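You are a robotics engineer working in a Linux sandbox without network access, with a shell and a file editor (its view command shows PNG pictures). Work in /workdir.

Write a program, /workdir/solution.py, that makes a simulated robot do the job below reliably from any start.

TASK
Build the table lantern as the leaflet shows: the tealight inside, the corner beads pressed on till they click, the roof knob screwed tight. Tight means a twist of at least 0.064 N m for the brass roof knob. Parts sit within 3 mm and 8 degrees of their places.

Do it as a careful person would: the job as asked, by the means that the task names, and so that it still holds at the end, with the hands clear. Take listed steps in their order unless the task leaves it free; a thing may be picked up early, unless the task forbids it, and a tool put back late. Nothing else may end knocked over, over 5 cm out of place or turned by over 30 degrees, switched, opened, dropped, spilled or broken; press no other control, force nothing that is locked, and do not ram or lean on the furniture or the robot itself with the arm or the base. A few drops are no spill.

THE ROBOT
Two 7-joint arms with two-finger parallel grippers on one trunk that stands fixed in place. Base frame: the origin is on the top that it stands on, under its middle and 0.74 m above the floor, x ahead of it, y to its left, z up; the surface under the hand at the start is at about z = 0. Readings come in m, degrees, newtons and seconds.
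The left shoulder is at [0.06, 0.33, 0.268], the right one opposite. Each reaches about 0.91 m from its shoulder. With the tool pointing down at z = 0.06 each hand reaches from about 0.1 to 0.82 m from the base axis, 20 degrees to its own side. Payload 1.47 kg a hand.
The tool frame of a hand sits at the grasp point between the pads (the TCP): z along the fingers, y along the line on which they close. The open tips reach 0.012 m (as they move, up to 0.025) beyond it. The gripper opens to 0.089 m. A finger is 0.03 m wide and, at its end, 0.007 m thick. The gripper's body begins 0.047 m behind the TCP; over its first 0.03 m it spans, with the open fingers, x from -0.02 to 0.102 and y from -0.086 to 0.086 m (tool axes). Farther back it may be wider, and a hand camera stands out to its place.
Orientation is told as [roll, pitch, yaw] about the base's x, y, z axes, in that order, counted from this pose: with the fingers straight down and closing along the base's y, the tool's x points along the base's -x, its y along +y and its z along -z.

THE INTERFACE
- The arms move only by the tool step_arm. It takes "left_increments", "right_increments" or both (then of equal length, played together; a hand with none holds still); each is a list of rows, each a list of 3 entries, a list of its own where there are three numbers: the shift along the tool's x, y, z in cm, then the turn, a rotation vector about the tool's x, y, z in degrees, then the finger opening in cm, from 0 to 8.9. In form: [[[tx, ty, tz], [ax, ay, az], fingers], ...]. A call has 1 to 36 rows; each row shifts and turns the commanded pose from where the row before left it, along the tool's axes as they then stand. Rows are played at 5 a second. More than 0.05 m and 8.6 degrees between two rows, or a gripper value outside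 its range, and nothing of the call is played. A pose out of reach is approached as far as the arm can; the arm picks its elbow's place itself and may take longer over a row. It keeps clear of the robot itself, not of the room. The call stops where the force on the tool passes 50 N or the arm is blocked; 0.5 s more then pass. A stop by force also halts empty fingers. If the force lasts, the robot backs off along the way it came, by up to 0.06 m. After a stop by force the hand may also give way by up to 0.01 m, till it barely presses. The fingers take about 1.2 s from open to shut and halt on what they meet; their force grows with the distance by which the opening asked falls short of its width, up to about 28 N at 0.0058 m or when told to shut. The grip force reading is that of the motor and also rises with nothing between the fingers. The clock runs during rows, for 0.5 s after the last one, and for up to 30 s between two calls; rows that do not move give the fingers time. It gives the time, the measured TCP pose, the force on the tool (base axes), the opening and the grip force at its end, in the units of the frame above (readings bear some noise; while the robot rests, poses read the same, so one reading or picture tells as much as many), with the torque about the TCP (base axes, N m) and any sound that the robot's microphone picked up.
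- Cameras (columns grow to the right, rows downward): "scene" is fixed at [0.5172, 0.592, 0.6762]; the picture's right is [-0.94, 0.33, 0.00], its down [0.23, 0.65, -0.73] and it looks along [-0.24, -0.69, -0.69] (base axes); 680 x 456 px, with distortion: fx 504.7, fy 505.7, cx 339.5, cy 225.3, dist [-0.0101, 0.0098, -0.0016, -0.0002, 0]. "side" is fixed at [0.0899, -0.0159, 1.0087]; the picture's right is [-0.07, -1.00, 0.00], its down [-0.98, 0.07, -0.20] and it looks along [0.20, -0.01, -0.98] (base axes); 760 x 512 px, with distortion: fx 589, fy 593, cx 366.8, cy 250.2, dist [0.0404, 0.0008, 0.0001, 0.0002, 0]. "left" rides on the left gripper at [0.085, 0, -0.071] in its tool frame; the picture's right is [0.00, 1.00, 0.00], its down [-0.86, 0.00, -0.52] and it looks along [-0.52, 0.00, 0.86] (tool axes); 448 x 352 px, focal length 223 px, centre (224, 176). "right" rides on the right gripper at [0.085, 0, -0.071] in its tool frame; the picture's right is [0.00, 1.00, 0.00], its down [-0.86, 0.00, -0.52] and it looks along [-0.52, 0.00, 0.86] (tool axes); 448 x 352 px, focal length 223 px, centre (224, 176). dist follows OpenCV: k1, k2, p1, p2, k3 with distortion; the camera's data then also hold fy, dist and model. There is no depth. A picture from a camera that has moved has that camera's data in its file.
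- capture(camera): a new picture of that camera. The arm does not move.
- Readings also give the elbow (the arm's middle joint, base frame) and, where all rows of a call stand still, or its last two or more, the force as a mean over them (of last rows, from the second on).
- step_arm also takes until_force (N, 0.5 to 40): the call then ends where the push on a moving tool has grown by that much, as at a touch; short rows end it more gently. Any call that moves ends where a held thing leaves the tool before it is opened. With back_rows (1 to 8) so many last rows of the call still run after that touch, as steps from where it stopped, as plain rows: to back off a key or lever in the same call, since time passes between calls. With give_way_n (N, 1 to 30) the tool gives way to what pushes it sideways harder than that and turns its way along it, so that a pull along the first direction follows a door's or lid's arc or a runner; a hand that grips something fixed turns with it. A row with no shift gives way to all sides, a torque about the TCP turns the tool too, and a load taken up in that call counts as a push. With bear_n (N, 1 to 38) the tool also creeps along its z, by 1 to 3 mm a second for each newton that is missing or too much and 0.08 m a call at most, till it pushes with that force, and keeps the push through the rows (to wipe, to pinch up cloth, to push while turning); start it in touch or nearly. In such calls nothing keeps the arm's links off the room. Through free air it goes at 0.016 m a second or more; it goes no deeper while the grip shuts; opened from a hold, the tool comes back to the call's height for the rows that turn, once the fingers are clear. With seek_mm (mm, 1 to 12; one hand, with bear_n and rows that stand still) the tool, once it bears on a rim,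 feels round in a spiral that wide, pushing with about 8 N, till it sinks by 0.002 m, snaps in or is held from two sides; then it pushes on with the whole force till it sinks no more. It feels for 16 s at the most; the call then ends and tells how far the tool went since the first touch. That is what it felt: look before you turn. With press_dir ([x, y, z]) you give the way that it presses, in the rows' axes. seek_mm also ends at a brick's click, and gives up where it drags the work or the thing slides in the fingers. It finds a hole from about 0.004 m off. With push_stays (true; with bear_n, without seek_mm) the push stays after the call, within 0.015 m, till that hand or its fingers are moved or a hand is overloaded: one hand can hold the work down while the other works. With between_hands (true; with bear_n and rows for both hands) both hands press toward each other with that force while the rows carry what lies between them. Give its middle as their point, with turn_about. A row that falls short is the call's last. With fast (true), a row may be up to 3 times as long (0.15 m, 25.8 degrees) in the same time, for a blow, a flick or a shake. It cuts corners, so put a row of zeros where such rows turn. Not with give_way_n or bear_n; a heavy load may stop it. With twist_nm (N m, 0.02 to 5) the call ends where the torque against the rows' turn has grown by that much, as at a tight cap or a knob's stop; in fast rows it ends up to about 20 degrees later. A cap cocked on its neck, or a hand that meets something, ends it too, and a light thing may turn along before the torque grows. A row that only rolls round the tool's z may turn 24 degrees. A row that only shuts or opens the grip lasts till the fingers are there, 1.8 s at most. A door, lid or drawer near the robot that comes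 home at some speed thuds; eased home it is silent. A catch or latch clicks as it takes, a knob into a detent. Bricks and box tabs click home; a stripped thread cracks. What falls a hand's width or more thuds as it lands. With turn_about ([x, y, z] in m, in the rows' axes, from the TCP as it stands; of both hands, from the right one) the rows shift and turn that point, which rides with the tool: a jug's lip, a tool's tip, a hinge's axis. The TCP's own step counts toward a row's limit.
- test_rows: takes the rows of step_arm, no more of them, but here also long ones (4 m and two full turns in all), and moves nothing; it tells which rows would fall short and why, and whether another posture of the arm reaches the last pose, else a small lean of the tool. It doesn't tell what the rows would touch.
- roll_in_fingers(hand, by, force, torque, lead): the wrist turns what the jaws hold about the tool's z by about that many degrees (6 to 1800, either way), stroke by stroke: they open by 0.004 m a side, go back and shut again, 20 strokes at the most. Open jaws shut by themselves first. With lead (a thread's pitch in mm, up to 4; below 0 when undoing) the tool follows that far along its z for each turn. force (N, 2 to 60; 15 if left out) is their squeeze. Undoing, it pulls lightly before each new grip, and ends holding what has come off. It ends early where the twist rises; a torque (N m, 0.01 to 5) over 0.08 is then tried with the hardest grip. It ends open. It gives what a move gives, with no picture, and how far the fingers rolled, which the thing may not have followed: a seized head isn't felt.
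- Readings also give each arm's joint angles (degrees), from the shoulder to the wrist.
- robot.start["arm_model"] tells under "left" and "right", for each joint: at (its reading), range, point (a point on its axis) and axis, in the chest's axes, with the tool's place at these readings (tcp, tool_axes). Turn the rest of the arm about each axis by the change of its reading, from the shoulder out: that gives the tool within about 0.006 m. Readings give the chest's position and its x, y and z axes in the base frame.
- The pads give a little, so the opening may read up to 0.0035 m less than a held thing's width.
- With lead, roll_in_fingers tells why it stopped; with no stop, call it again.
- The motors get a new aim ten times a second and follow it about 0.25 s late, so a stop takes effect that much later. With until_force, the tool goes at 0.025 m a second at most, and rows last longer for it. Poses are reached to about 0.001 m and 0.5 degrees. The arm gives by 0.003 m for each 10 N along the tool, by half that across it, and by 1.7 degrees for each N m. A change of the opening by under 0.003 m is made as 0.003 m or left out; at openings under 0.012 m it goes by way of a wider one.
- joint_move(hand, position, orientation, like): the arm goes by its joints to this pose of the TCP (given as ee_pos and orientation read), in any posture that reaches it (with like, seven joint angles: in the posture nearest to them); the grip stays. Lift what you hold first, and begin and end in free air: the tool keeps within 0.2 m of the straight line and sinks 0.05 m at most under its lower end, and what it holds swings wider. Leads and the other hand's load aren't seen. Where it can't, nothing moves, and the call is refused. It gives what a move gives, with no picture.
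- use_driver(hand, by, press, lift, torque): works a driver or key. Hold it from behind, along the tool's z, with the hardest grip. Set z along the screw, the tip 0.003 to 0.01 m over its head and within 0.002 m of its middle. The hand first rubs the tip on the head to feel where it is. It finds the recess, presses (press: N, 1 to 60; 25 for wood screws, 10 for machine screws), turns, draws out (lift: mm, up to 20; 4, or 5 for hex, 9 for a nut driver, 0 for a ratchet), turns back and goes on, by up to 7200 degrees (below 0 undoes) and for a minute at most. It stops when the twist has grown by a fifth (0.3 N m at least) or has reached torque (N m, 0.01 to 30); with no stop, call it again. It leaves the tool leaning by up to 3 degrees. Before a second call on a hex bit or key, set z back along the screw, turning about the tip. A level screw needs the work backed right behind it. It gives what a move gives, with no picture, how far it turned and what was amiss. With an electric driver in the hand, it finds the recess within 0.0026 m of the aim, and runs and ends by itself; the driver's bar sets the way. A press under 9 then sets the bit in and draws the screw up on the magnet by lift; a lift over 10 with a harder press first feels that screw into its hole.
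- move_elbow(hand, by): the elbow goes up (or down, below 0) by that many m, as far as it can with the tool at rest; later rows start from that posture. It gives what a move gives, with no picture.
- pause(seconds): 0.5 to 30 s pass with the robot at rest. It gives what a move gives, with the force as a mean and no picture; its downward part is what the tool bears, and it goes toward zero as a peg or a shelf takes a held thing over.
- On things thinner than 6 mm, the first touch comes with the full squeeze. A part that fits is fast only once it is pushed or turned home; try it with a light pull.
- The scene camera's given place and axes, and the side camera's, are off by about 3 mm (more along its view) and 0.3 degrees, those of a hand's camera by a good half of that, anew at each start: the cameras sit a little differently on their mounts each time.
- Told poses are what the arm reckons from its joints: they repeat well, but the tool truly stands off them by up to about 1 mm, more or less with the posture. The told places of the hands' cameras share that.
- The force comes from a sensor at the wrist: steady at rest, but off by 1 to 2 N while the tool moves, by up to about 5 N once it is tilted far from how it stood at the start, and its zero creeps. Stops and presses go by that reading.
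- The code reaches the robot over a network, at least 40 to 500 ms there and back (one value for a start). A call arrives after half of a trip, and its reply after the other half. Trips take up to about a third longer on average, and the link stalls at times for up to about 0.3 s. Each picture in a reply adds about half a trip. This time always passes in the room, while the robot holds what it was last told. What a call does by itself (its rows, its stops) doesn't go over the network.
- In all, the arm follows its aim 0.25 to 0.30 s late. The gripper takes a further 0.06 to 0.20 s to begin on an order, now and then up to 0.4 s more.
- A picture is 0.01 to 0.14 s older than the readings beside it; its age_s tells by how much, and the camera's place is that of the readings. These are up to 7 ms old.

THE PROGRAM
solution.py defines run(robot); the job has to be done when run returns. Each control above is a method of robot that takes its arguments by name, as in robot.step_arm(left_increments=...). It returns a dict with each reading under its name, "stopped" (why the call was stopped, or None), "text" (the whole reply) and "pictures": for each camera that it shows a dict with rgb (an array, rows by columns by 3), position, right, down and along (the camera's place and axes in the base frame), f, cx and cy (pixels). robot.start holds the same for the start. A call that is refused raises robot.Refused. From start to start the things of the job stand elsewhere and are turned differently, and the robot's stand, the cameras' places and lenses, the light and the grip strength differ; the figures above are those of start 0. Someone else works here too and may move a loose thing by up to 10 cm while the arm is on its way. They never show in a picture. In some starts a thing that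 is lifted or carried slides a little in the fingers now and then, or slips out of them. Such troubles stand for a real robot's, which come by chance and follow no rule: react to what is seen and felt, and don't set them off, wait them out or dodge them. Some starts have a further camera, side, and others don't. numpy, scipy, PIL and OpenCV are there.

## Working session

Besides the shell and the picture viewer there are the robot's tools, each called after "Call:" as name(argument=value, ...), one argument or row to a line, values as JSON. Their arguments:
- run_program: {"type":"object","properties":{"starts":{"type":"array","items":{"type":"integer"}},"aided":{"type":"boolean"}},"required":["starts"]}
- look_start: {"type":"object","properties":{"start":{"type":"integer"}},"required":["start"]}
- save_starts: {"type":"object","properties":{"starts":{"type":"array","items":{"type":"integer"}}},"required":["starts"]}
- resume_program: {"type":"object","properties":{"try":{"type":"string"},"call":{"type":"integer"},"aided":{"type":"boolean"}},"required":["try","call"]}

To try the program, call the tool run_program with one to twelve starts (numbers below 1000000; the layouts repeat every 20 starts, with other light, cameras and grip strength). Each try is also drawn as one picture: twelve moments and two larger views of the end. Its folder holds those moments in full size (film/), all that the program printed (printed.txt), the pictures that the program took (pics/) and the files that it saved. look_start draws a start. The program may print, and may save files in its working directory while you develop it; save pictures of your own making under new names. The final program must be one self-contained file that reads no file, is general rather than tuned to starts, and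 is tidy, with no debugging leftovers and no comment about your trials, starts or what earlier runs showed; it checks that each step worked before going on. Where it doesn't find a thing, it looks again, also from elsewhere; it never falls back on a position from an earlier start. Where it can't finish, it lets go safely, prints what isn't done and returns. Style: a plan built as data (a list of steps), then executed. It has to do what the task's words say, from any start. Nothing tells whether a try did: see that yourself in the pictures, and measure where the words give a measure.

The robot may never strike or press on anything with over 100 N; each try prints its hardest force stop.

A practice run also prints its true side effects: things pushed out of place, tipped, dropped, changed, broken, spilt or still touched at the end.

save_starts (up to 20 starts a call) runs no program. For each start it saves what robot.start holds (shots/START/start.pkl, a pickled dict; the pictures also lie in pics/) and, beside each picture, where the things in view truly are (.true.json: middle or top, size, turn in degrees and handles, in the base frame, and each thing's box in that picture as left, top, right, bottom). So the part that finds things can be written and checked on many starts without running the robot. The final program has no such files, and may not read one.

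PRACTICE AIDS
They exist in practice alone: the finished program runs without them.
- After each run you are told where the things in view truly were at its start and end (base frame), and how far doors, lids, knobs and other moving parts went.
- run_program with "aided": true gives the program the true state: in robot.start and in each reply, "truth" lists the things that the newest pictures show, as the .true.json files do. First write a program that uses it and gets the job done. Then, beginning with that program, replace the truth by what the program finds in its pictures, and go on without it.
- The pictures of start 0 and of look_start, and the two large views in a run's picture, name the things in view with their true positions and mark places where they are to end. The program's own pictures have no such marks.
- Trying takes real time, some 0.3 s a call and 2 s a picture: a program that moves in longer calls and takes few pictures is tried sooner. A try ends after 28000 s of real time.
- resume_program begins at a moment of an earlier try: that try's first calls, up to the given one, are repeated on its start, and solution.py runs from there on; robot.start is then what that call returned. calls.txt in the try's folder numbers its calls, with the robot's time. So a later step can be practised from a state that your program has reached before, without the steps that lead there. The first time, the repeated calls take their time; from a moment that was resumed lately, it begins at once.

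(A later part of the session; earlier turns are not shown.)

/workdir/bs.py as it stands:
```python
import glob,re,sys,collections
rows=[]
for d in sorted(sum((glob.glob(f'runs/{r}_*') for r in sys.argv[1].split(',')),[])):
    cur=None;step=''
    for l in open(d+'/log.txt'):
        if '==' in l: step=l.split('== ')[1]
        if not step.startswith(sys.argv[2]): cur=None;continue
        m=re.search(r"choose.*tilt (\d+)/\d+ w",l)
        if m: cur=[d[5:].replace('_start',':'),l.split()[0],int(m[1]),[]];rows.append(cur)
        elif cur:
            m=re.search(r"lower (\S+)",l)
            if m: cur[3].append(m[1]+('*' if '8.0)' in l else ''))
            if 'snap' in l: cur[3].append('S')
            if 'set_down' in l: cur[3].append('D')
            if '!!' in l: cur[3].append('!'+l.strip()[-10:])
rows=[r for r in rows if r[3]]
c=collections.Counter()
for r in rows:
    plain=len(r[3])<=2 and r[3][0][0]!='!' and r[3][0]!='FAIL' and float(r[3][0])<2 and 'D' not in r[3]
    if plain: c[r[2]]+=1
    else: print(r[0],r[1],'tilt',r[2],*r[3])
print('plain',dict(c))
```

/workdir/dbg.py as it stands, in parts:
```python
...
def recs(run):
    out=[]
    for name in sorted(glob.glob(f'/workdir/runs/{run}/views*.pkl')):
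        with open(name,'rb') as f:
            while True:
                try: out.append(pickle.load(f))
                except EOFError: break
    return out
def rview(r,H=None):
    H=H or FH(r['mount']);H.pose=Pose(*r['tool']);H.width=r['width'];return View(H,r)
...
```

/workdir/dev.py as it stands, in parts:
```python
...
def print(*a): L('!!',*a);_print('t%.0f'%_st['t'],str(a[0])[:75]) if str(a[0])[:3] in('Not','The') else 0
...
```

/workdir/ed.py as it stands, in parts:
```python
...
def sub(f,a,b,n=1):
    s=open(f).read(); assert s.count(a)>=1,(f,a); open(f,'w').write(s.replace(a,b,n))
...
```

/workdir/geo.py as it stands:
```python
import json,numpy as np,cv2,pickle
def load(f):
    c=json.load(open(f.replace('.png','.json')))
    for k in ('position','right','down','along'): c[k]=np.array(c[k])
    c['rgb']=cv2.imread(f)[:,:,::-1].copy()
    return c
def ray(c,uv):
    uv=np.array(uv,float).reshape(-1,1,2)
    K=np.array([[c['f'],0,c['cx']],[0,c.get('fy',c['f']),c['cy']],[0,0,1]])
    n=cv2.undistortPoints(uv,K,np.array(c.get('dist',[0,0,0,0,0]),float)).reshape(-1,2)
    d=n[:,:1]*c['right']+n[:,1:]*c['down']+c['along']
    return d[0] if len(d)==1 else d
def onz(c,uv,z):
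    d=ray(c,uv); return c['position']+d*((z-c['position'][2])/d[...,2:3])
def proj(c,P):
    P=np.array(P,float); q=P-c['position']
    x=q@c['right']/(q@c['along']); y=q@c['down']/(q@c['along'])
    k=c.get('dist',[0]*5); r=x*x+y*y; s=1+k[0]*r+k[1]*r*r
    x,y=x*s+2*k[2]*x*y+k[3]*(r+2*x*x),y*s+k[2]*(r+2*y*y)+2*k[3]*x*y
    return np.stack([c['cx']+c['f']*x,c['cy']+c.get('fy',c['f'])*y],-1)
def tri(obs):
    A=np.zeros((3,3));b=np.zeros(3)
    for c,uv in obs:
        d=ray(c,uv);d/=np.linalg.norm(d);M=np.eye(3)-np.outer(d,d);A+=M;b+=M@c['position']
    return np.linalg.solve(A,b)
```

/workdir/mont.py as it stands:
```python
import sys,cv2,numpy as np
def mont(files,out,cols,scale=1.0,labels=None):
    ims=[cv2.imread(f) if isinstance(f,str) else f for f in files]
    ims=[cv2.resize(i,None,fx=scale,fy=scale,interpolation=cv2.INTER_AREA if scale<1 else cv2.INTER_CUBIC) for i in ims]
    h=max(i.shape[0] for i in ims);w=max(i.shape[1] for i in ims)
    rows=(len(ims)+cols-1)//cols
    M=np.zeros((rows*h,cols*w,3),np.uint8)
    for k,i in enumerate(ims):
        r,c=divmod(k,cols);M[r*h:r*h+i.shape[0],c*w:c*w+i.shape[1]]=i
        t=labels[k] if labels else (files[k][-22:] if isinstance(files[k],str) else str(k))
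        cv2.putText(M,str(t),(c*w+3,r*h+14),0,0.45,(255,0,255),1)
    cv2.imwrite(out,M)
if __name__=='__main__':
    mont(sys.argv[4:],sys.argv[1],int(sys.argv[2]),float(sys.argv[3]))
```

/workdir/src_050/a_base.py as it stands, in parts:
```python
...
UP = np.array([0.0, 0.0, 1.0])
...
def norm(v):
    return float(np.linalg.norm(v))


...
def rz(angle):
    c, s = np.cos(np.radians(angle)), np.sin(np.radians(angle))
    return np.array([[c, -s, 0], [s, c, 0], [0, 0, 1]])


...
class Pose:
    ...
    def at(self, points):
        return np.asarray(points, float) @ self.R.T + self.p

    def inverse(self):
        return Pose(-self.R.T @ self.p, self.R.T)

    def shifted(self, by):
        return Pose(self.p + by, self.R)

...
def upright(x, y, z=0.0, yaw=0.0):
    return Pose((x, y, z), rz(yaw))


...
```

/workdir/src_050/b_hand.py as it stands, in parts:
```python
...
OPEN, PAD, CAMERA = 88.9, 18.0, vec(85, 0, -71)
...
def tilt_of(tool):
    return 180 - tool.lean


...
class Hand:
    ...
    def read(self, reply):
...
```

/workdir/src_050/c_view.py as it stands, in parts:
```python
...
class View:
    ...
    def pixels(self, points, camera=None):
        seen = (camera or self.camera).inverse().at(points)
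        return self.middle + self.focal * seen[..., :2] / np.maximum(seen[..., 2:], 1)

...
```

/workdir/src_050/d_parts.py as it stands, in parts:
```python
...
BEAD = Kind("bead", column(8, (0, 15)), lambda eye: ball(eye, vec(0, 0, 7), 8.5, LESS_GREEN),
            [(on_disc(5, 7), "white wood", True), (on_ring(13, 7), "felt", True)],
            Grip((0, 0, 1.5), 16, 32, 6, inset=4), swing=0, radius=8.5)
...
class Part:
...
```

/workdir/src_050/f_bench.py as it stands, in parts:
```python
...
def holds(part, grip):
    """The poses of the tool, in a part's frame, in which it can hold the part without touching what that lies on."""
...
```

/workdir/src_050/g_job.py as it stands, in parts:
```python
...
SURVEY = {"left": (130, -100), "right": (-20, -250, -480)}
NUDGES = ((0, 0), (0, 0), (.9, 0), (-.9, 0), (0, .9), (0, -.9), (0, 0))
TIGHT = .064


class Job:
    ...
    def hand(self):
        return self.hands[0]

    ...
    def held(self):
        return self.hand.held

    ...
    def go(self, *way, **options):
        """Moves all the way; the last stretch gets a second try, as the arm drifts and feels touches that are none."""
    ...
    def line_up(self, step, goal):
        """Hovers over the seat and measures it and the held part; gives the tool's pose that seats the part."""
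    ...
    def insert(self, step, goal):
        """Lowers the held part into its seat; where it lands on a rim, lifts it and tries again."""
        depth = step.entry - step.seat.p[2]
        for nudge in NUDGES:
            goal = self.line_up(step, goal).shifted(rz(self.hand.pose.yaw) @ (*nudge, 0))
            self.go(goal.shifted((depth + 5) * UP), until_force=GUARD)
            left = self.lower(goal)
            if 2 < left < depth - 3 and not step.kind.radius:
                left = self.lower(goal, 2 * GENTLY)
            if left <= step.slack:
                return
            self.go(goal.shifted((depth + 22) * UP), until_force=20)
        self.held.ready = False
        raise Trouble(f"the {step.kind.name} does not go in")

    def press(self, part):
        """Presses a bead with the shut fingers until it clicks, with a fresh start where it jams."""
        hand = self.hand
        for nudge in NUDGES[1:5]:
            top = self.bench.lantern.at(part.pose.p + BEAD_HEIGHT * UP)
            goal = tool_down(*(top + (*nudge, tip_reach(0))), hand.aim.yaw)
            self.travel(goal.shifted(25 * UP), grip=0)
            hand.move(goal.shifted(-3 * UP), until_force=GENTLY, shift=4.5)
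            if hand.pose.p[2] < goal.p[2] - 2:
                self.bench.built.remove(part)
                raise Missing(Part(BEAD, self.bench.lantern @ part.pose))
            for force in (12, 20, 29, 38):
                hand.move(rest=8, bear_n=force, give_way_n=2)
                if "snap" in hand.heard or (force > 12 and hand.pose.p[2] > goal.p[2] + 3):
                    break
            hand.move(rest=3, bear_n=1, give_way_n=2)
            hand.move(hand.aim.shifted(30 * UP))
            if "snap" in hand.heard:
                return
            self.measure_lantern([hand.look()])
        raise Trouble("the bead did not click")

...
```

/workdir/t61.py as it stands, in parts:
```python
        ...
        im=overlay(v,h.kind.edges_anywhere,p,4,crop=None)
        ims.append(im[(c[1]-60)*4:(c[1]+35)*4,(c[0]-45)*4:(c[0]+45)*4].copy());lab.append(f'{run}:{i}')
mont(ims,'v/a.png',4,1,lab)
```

```bash
cd /workdir && awk '$1>=684 && $1<=740' runs/050_start168/log.txt | cut -c1-170 | head -32; echo; awk '$1>=1152 && $1<=1200' runs/050_start168/log.txt | cut -c1-170 | head -22; echo; awk '$1>=792 && $1<=840' runs/050_start172/log.txt | cut -c1-170 | head -22
```

```text
  684   look 61 r [ 388. -140.  178.] yaw -179 tilt 0 q7 56/29 elb 528 w 40.8
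  684     seat [0.95] 
  684 == bead 1 pressed on till it clicks
  684     choose ('r', 'bead c[374.7  48.7   7.5] lean 0 z[0. 0. 1.] y[-0.  1.  0.] ', 'tilt 0/0 w16') cpu 1.3
  698   look 62 r [374.  50. 127.] yaw 180 tilt 0 q7 31/51 elb 526 w 31.7
  698     part bead [1.48 2.07 0.  ] share 1.00 (first 0.00) 
  704   look 63 r [376.  51.  26.] yaw 180 tilt 0 q7 22/50 elb 486 w 31.7
  704     part bead [1.91 0.02 0.  ] share 0.75 (first 0.00) 
  717   look 64 r [ 438. -140.  181.] yaw -179 tilt 0 q7 40/25 elb 555 w 16.1
  717     held [ 0. -0.  0.  0.  0.  0.] share 0.42 (first 0.42) 
  717     lantern [ 389.71 -191.98   -0.72   -0.1     0.      0.85] share 0.84 (first 0.83)  
  717     host shift [0. 0. 0.] 0.8379310344827586
  722     lower 11.0 off [0.06 1.15] F [0.3, 0.3, 0.2] () stop
  724   look 65 r [ 438. -142.  180.] yaw -179 tilt 0 q7 39/25 elb 555 w 15.6
  724     held [ 0.03  0.05 -0.33 -0.   -0.    0.  ] share 0.45 (first 0.45) 
  724     lantern [ 389.83 -192.06   -0.51   -0.09   -0.01    0.86] share 0.87 (first 0.87)  
  724     host shift [0. 0. 0.] 0.8697183098591549
  729     lower 11.2 off [0.01 0.09] F [0.3, 0.1, 0.4] () stop
  732   look 66 r [ 439. -141.  180.] yaw -179 tilt 0 q7 40/25 elb 554 w 15.6
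  732     held [ 0.01  0.12 -0.26  0.    0.    0.  ] share 0.55 (first 0.36) 
  732     lantern [ 389.8  -192.25   -0.54   -0.11    0.06    0.84] share 0.86 (first 0.86)  
  732     host shift [0. 0. 0.] 0.8536585365853658
  737     lower 11.5 off [-0.13  0.55] F [0.1, -0.3, 0.3] () stop
  740   look 67 r [ 437. -141.  180.] yaw -179 tilt 0 q7 40/25 elb 554 w 15.6
  740     held [-0.01 -0.15  0.41  0.   -0.   -0.  ] share 0.45 (first 0.45) 
  740     lantern [ 389.84 -192.05   -0.71   -0.1    -0.      0.96] share 0.86 (first 0.86)  
  740     host shift [0. 0. 0.] 0.8601398601398601

 1152     choose ('r', 'bead c[ 487.8 -203.4    7.5] lean 0 z[0. 0. 1.] y[-0.  1.  0.] ', 'tilt 0/0 w16') cpu 0.2
 1165   look 98 r [ 488. -205.  127.] yaw 150 tilt 0 q7 43/46 elb 557 w 31.9
 1165     part bead [1.07 1.48 0.  ] share 1.00 (first 0.00) 
 1172   look 99 r [ 489. -202.   26.] yaw 150 tilt 0 q7 32/47 elb 528 w 31.9
 1172     part bead [ 1.28 -0.41  0.  ] share 0.82 (first 0.00) 
 1182   look 100 r [ 402. -239.  181.] yaw 152 tilt 0 q7 56/43 elb 554 w 16.8
 1182     held [-0.15 -0.03  0.05 -0.   -0.    0.  ] share 0.61 (first 0.61) 
 1182     lantern [ 350.77 -192.07   -1.23   -0.15   -0.06    1.27] share 0.72 (first 0.71)  
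 1182     host shift [0. 0. 0.] 0.7168458781362007
 1187     lower 11.0 off [0.42 0.23] F [0.3, -0.5, 0.5] () stop
 1190   look 101 r [ 401. -240.  180.] yaw 152 tilt 0 q7 57/43 elb 553 w 16.8
 1190     held [-0.06 -0.18 -0.15  0.    0.    0.  ] share 0.74 (first 0.59) 
 1190     lantern [ 351.04 -191.91   -1.5    -0.06   -0.03    1.27] share 0.73 (first 0.73)  
 1190     host shift [0. 0. 0.] 0.7246376811594203
 1194     lower 11.6 off [-0.07 -0.05] F [0.3, -0.7, 0.5] () stop
 1197   look 102 r [ 401. -240.  178.] yaw 152 tilt 0 q7 57/43 elb 553 w 16.8
 1197     held [0.11 0.32 0.55 0.   0.   0.  ] share 0.57 (first 0.39) 
 1197     lantern [ 350.69 -191.67   -1.62   -0.04   -0.01    1.25] share 0.72 (first 0.72)  
 1197     host shift [ 0.  0. -0.] 0.7195571955719557

  792    text head pan, tilt: [-10.4, 66.0]
  792   look 72 l [246. -25. 179.] yaw 30 tilt 0 q7 -99/-87 elb 558 w 40.8
  792     seat [0.98] 
  792 == bead 1 pressed on till it clicks
  792     choose ('l', 'bead c[390.3  18.8   7.5] lean 0 z[0. 0. 1.] y[-0.  1.  0.] ', 'tilt 0/0 w16') cpu 0.6
  795    text head pan, tilt: [-10.4, 66.0]
  797    text head pan, tilt: [-10.4, 66.0]
  803    text head pan, tilt: [-10.4, 66.0]
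  803   look 73 l [390.  19. 127.] yaw 60 tilt 0 q7 -72/-77 elb 554 w 31.5
  803     part bead [ 0.49 -0.57  0.  ] share 1.00 (first 0.00) 
  805    text head pan, tilt: [-10.4, 66.0]
  810    text head pan, tilt: [-10.4, 66.0]
  810   look 74 l [391.  18.  26.] yaw 60 tilt 0 q7 -58/-77 elb 521 w 31.5
  810     part bead [-0.82 -0.77  0.  ] share 1.00 (first 0.00) 
  811    text head pan, tilt: [-10.4, 66.0]
  813    text head pan, tilt: [-10.4, 66.0]
  814    text head pan, tilt: [-10.4, 66.0]
  816    text head pan, tilt: [-10.4, 66.0]
  818    text head pan, tilt: [-10.4, 66.0]
  820    text head pan, tilt: [-10.4, 66.0]
  821    text head pan, tilt: [-10.4, 66.0]
  821   look 75 l [239.  89. 179.] yaw 31 tilt 0 q7 -117/-96 elb 524 w 16.8
```

```bash
cd /workdir && cat > t75.py <<'E'
from dbg import *
import sys,cv2
ims=[];lab=[]
for a in sys.argv[1:]:
    run,ii=a.split(':');R=recs(run.replace('_','_start'))
    for i in eval('['+ii+']'):
        r=R[i];v=rview(r)
        c=v.pixels(v.tool.at((0,0,18))).astype(int)
        im=r['rgb'][:,:,::-1][c[1]-40:c[1]+25,c[0]-40:c[0]+40]
        ims.append(cv2.resize(im,None,fx=4,fy=4,interpolation=cv2.INTER_CUBIC));lab.append(f'{run}:{i}')
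mont(ims,'v/a.png',4,1,lab)
E
python t75.py 050_168:63,64,65,70 050_168:99,100,101,106 050_172:74,75,76,81
```

```text
(no output)
```

View /workdir/v/a.png

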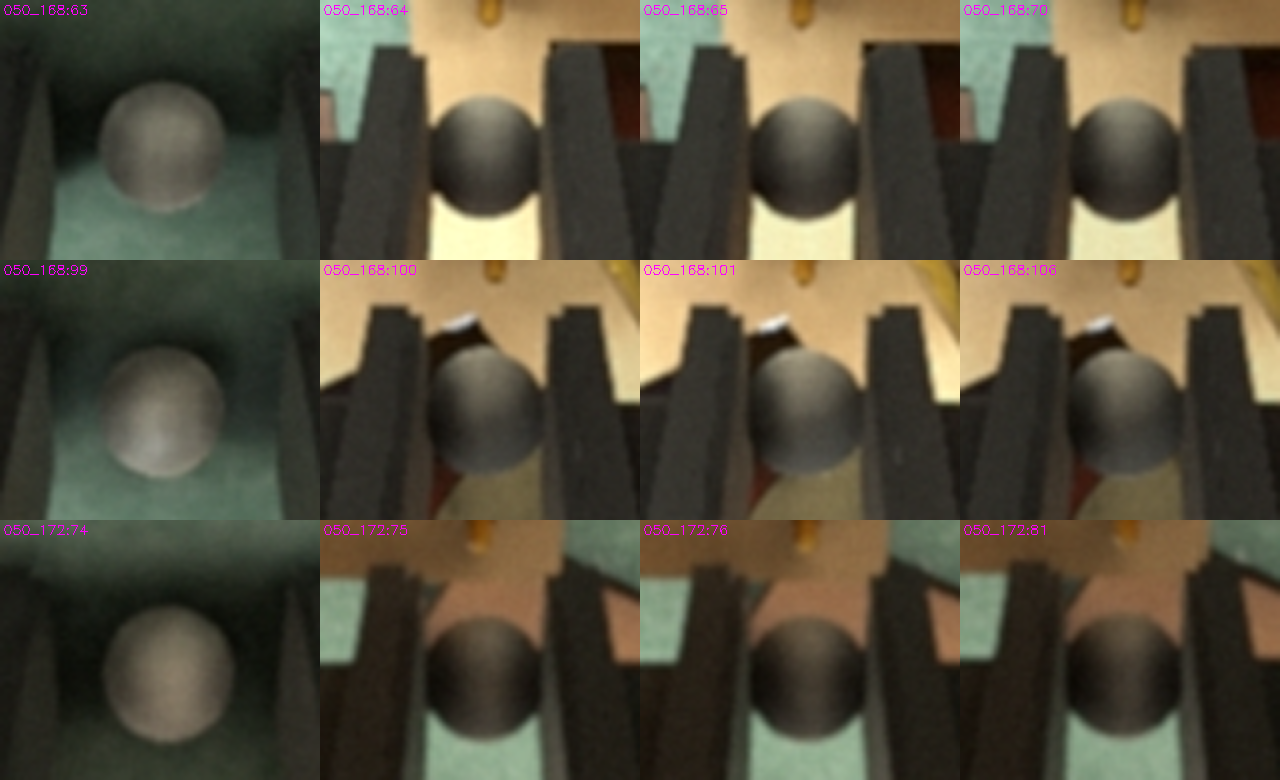

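```bash
cd /workdir && grep -n "ROD_TOP\b.*=\|^CAMERA\|^TILTS\|PAD\b.*=" src/[a-d]*.py | head; python bs.py 040,041,042,043,044,046,048,049,050 bead | awk 'NF>=7' | grep -v "ere it\|he fingers"; python bs.py 042,043,044,046,048,049,050 knob | tail -30
```

```text
src/b_hand.py:5:OPEN, PAD, CAMERA = 88.9, 18.0, vec(85, 0, -71)
src/d_parts.py:6:ROD, ROD_TOP, BASE_TOP, POST_TOP, BEAD_HEIGHT = 50.0, 132.0, 18.0, 114.0, 15.0
src/d_parts.py:9:TILTS, CROSSWISE = (0, -10, -20, -30, 15, 30, 40), (90, -90, 75, -75, 105, -105, 60, -60, 120, -120)
040:72 798 tilt 0 6.7 0.7 S
040:73 756 tilt 20 -0.5 S !t of reach
040:74 593 tilt 0 7.1 6.6 7.8 0.9 S
040:74 653 tilt 0 8.2 3.3 0.5 S
040:74 704 tilt 0 6.8 2.7 2.6 S
040:75 793 tilt 30 1.2 S !t of reach
040:75 912 tilt 0 8.0 6.7 1.4 S
040:80 834 tilt 0 !e tool got
040:80 860 tilt 0 !e tool got
040:80 887 tilt 0 !e tool got
040:80 915 tilt 0 !e tool got
040:80 942 tilt 0 !e tool got
040:80 972 tilt 0 !e tool got
040:80 998 tilt 0 !e tool got
040:80 1028 tilt 0 !e tool got !ands clear
040:81 577 tilt 0 7.6 1.2 S
040:81 716 tilt 20 5.4 2.5 S
040:82 850 tilt 0 6.1 1.5 S
040:82 1031 tilt 10 5.7 0.4 S
041:104 714 tilt 0 0.4 S !t of reach
041:104 833 tilt 0 0.7 S !t of reach !thin reach !ands clear
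041:84 702 tilt 0 7.2 1.1 S
041:84 759 tilt 0 1.0 S !t of reach
041:84 896 tilt 0 0.6 S !t of reach !thin reach !ands clear
041:85 681 tilt 0 !e tool got
041:85 1012 tilt 0 9.3 9.1 10.9 10.7 10.8 9.7 10.5 ! not go in 2.7 D
041:85 1335 tilt 0 10.0 9.5 10.4 10.1 10.0 10.3 10.1 ! not go in 0.1 D
041:86 735 tilt 0 6.9 1.3 S
041:87 691 tilt 0 6.8 7.5 8.0 1.5 S
041:87 759 tilt 0 7.5 8.0 8.4 1.1 S
041:88 831 tilt 40 0.6 S !t of reach
041:88 963 tilt 0 6.8 1.4 S
041:89 676 tilt 0 7.4 1.5 S
041:89 724 tilt 0 6.0 0.4 S
042:101 872 tilt 20 5.4 3.6 S
042:103 658 tilt 20 6.6 6.8 1.9 S
042:103 730 tilt 30 9.8 9.8 9.6 1.9 S
042:105 759 tilt 0 !e tool got
042:93 905 tilt 0 10.1 6.7 7.4 2.4 S
042:99 665 tilt 0 9.1 1.5 S
042:99 724 tilt 0 7.7 1.2 S
043:100 828 tilt 0 8.3 0.9 S
043:106 646 tilt 10 5.3 1.2 S
043:107 582 tilt 0 7.7 1.4 S
043:108 763 tilt 20 1.0 S !t of reach
043:111 978 tilt 0 7.0 1.0 S
043:115 531 tilt 0 7.9 0.8 S
044:107 634 tilt 0 8.4 7.4 8.4 1.4 S
044:117 726 tilt 0 6.7 5.4 -0.2 S
044:118 705 tilt 15 9.0 9.0 13.4 12.9 12.8 12.6 12.1 ! not go in 2.7 D
044:123 983 tilt 0 7.8 0.9 S
046:128 695 tilt 20 0.8 S !t of reach
046:129 713 tilt 0 9.5 2.9 S
046:130 627 tilt 0 10.3 10.2 9.8 2.6 S
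046:132 712 tilt 0 6.9 0.2 S
046:133 659 tilt 0 6.5 0.9 S
046:135 656 tilt 0 6.8 0.3 S
046:135 714 tilt 20 6.9 0.6 S
048:140 667 tilt 0 7.0 1.4 S
048:143 2102 tilt 30 1.8 S !t of reach
048:143 2633 tilt 0 9.5 9.9 10.1 3.7 S
048:145 553 tilt 0 7.5 6.9 9.4 2.5 S
048:145 627 tilt 0 !e tool got
049:143 828 tilt 30 10.9 10.5 10.7 2.4 S
049:152 745 tilt 0 6.6 7.6 6.6 7.3 1.5 S
049:152 828 tilt 15 11.7 10.8 10.3 3.4 S
049:155 833 tilt 20 6.5 6.5 5.1 5.9 5.9 6.1 5.5 ! not go in 0.6 D
049:157 619 tilt 0 6.7 1.7 S
049:160 1139 tilt 20 !e tool got
049:160 1169 tilt 20 !e tool got !t of reach !thin reach !ands clear
049:161 782 tilt 20 7.1 7.2 7.5 7.1 7.2 6.8 6.9 ! not go in -1.9 D
050:163 644 tilt 20 7.2 7.6 0.1 S
050:166 745 tilt 10 !e tool got
050:167 745 tilt 0 6.5 0.7 S
050:168 684 tilt 0 11.0 11.2 11.5 11.1 11.2 11.3 13.4 ! not go in 0.4 D
050:168 987 tilt 40 5.0 -0.9 !t of reach
050:168 1152 tilt 0 11.0 11.6 11.1 9.5 11.5 11.0 10.3 ! not go in 0.9 D
050:170 675 tilt 20 7.1 7.2 -0.3 S
050:172 792 tilt 0 9.6 9.0 9.9 6.6 7.1 8.9 8.2 ! not go in -0.2 D
plain {0: 194, 10: 37, 20: 56, 30: 10, 15: 7, 40: 1}
042:105 962 tilt 0 !he fingers
042:124 908 tilt 0 !ere it was
043:102 1004 tilt 0 !ere it was
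043:107 770 tilt 20 0.0 D
043:107 876 tilt 0 1.9 2.3 2.2 1.9 2.3 7.0 2.3 ! not go in D !e tool got D !e tool got D !e tool got D !e tool got D !e tool got D !e tool got D !e tool got D !e tool got D !e tool got !ands clear D !e tool got D !e tool got D !e tool got D !he fingers !to be seen
043:111 1145 tilt 30 0.5 D
043:115 887 tilt 0 !ere it was
043:115 965 tilt 20 0.7 D
044:107 788 tilt 20 0.8 D
044:119 805 tilt 20 -0.5 D
044:122 1142 tilt 0 !he fingers
046:127 761 tilt 20 0.4 D
049:151 934 tilt 20 -0.9 D
049:159 849 tilt 20 -0.0 D
050:167 1020 tilt 20 -0.0 D
050:171 876 tilt 20 -0.1 D
050:171 985 tilt 0 2.3
plain {0: 72}
```

```bash
cd /workdir && python - <<'E'
from ed import *
sub(G,"NUDGES = ((0, 0), (0, 0), (.9, 0), (-.9, 0), (0, .9), (0, -.9), (0, 0))","NUDGES = ((0, 0), (0, 0), (0, 0), (-.9, 0), (.9, 0), (0, .9), (0, -.9))")
sub(G,"NUDGES[1:5]","NUDGES[2:6]")
sub(G,'''        """Lowers the held part into its seat; where it lands on a rim, lifts it and tries again."""
        depth = step.entry - step.seat.p[2]
        for nudge in NUDGES:
            goal = self.line_up(step, goal).shifted(rz(self.hand.pose.yaw) @ (*nudge, 0))
''','''        """Lowers the held part into its seat; where it lands on a rim, lifts it and tries again.

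        A picture hardly tells how far from the camera a ball is, but the height at which it keeps landing does.
        """
        depth, landings = step.entry - step.seat.p[2], []
        for nudge in NUDGES:
            seen = self.line_up(step, goal)
            goal = seen.shifted(rz(self.hand.pose.yaw) @ (*nudge, 0))
            if step.kind.radius and len(landings) > 1:
                sight = seen.R @ (CAMERA - (0, 0, PAD)) / norm(CAMERA - (0, 0, PAD))
                goal = goal.shifted(sight * np.clip(.75 * (max(landings) + GIVE - depth) / sight[2], -3, 3))
''')
sub(G,'''                return
            self.go(goal.shifted((depth + 22) * UP), until_force=20)
''','''                return
            landings.append(self.hand.pose.p[2] - seen.p[2])
            self.go(goal.shifted((depth + 22) * UP), until_force=20)
''')
sub(G,"TIGHT = .064\n","TIGHT = .064\nGIVE = .7    # how far the arm and the pads yield to a gentle touch\n")
E
sed -n 1,12p src/g_job.py; sed -n 1,30p src/a_base.py; python - <<'E'
exec(open('/workdir/src/a_base.py').read()+open('/workdir/src/b_hand.py').read()+open('/workdir/src/c_view.py').read()+open('/workdir/src/d_parts.py').read()+open('/workdir/src/e_find.py').read()+open('/workdir/src/f_bench.py').read())
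p=Part(BEAD,upright(0,0,0))
seen=set()
for h in holds(p,BEAD.grip):
    s=h.R@(CAMERA-(0,0,PAD))/norm(CAMERA-(0,0,PAD))
    k=round(s[2],2)
    if k not in seen: seen.add(k);print(tilt_of(h),s,h.inverse().at((0,0,7)),rz(h.yaw)@(-.9,0,0))
E
```

```text
# ---------------------------------------------------------------- the work

HOVER, GENTLY, GUARD, MOUNT_SPREAD = 100.0, 4.0, 6.0, 1.7
SURVEY = {"left": (130, -100), "right": (-20, -250, -480)}
NUDGES = ((0, 0), (0, 0), (0, 0), (-.9, 0), (.9, 0), (0, .9), (0, -.9))
TIGHT = .064
GIVE = .7    # how far the arm and the pads yield to a gentle touch


class Job:
"""Builds the table lantern as its leaflet shows.

Lengths are in millimetres and angles in degrees, in the robot's base frame.
"""
import contextlib
import copy
import functools
import itertools
from collections.abc import Callable
from dataclasses import dataclass, replace

import cv2
import numpy as np
from scipy.spatial.transform import Rotation

# ---------------------------------------------------------------- geometry

UP = np.array([0.0, 0.0, 1.0])
TOOL_DOWN = np.diag([-1.0, 1.0, -1.0])


class Trouble(Exception):
    """A step did not work out as planned."""


class Missing(Trouble):
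    """A part is not where it was."""

    def __init__(self, part):
        super().__init__(f"the {part.kind.name} is not where it was")
0.0 [-0.69066898  0.          0.72317105] [ 0.          0.         19.49090834] [-0.9  0.   0. ]
10.000000000000028 [-0.8057535   0.          0.59225104] [10.87974376  0.         20.3089013 ] [-0.9  0.   0. ]
19.99999999999997 [-0.89635561  0.          0.44333579] [10.98935332  0.         20.96165684] [-0.9  0.   0. ]
30.0 [-0.9597224   0.          0.28095001] [11.23205081  0.         21.39283213] [-0.9  0.   0. ]
14.999999999999972 [-0.47996456  0.          0.87728788] [-10.91143174   0.          20.6603671 ] [-0.9  0.   0. ]
30.0 [-0.23655136  0.          0.97161899] [-11.23205081   0.          21.39283213] [-0.9  0.   0. ]
40.0 [-0.06423774  0.          0.99793462] [-11.50016321   0.          21.58697964] [-0.9  0.   0. ]
```

```bash
cd /workdir && python - <<'E'
from ed import *
sub(G,'''                sight = seen.R @ (CAMERA - (0, 0, PAD)) / norm(CAMERA - (0, 0, PAD))
                goal = goal.shifted(sight * np.clip(.75 * (max(landings) + GIVE - depth) / sight[2], -3, 3))
''','''                sight = seen.R @ (CAMERA - self.held.pose.at(step.kind.middle))
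                sight, surplus = sight / norm(sight), max(landings) + GIVE - depth
                goal = goal.shifted(np.clip(.75 * surplus / sight[2], -3, 3) * sight)
''')
E
grep -n "def middle" -A4 src/d_parts.py; grep -n "def insert" -A26 src/g_job.py; ./mk.sh && python lint.py
```

```text
58:    def middle(self):
59-        return (self.body.min(0) + self.body.max(0)) / 2
60-
61-    def turned(self, pose, turn):
62-        """A pose turned about the part's middle."""
496:    def insert(self, step, goal):
497-        """Lowers the held part into its seat; where it lands on a rim, lifts it and tries again.
498-
499-        A picture hardly tells how far from the camera a ball is, but the height at which it keeps landing does.
500-        """
501-        depth, landings = step.entry - step.seat.p[2], []
502-        for nudge in NUDGES:
503-            seen = self.line_up(step, goal)
504-            goal = seen.shifted(rz(self.hand.pose.yaw) @ (*nudge, 0))
505-            if step.kind.radius and len(landings) > 1:
506-                sight = seen.R @ (CAMERA - self.held.pose.at(step.kind.middle))
507-                sight, surplus = sight / norm(sight), max(landings) + GIVE - depth
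508-                goal = goal.shifted(np.clip(.75 * surplus / sight[2], -3, 3) * sight)
509-            self.go(goal.shifted((depth + 5) * UP), until_force=GUARD)
510-            left = self.lower(goal)
511-            if 2 < left < depth - 3 and not step.kind.radius:
512-                left = self.lower(goal, 2 * GENTLY)
513-            if left <= step.slack:
514-                return
515-            landings.append(self.hand.pose.p[2] - seen.p[2])
516-            self.go(goal.shifted((depth + 22) * UP), until_force=20)
517-        self.held.ready = False
518-        raise Trouble(f"the {step.kind.name} does not go in")
519-
520-    def press(self, part):
521-        """Presses a bead with the shut fingers until it clicks, with a fresh start where it jams."""
522-        hand = self.hand
local frame_edges {'eye'}
unused run
unused numpy
local take_stock {'step'}
local calibrate {'step'}
local stand_back {'step'}
1973 lines
```

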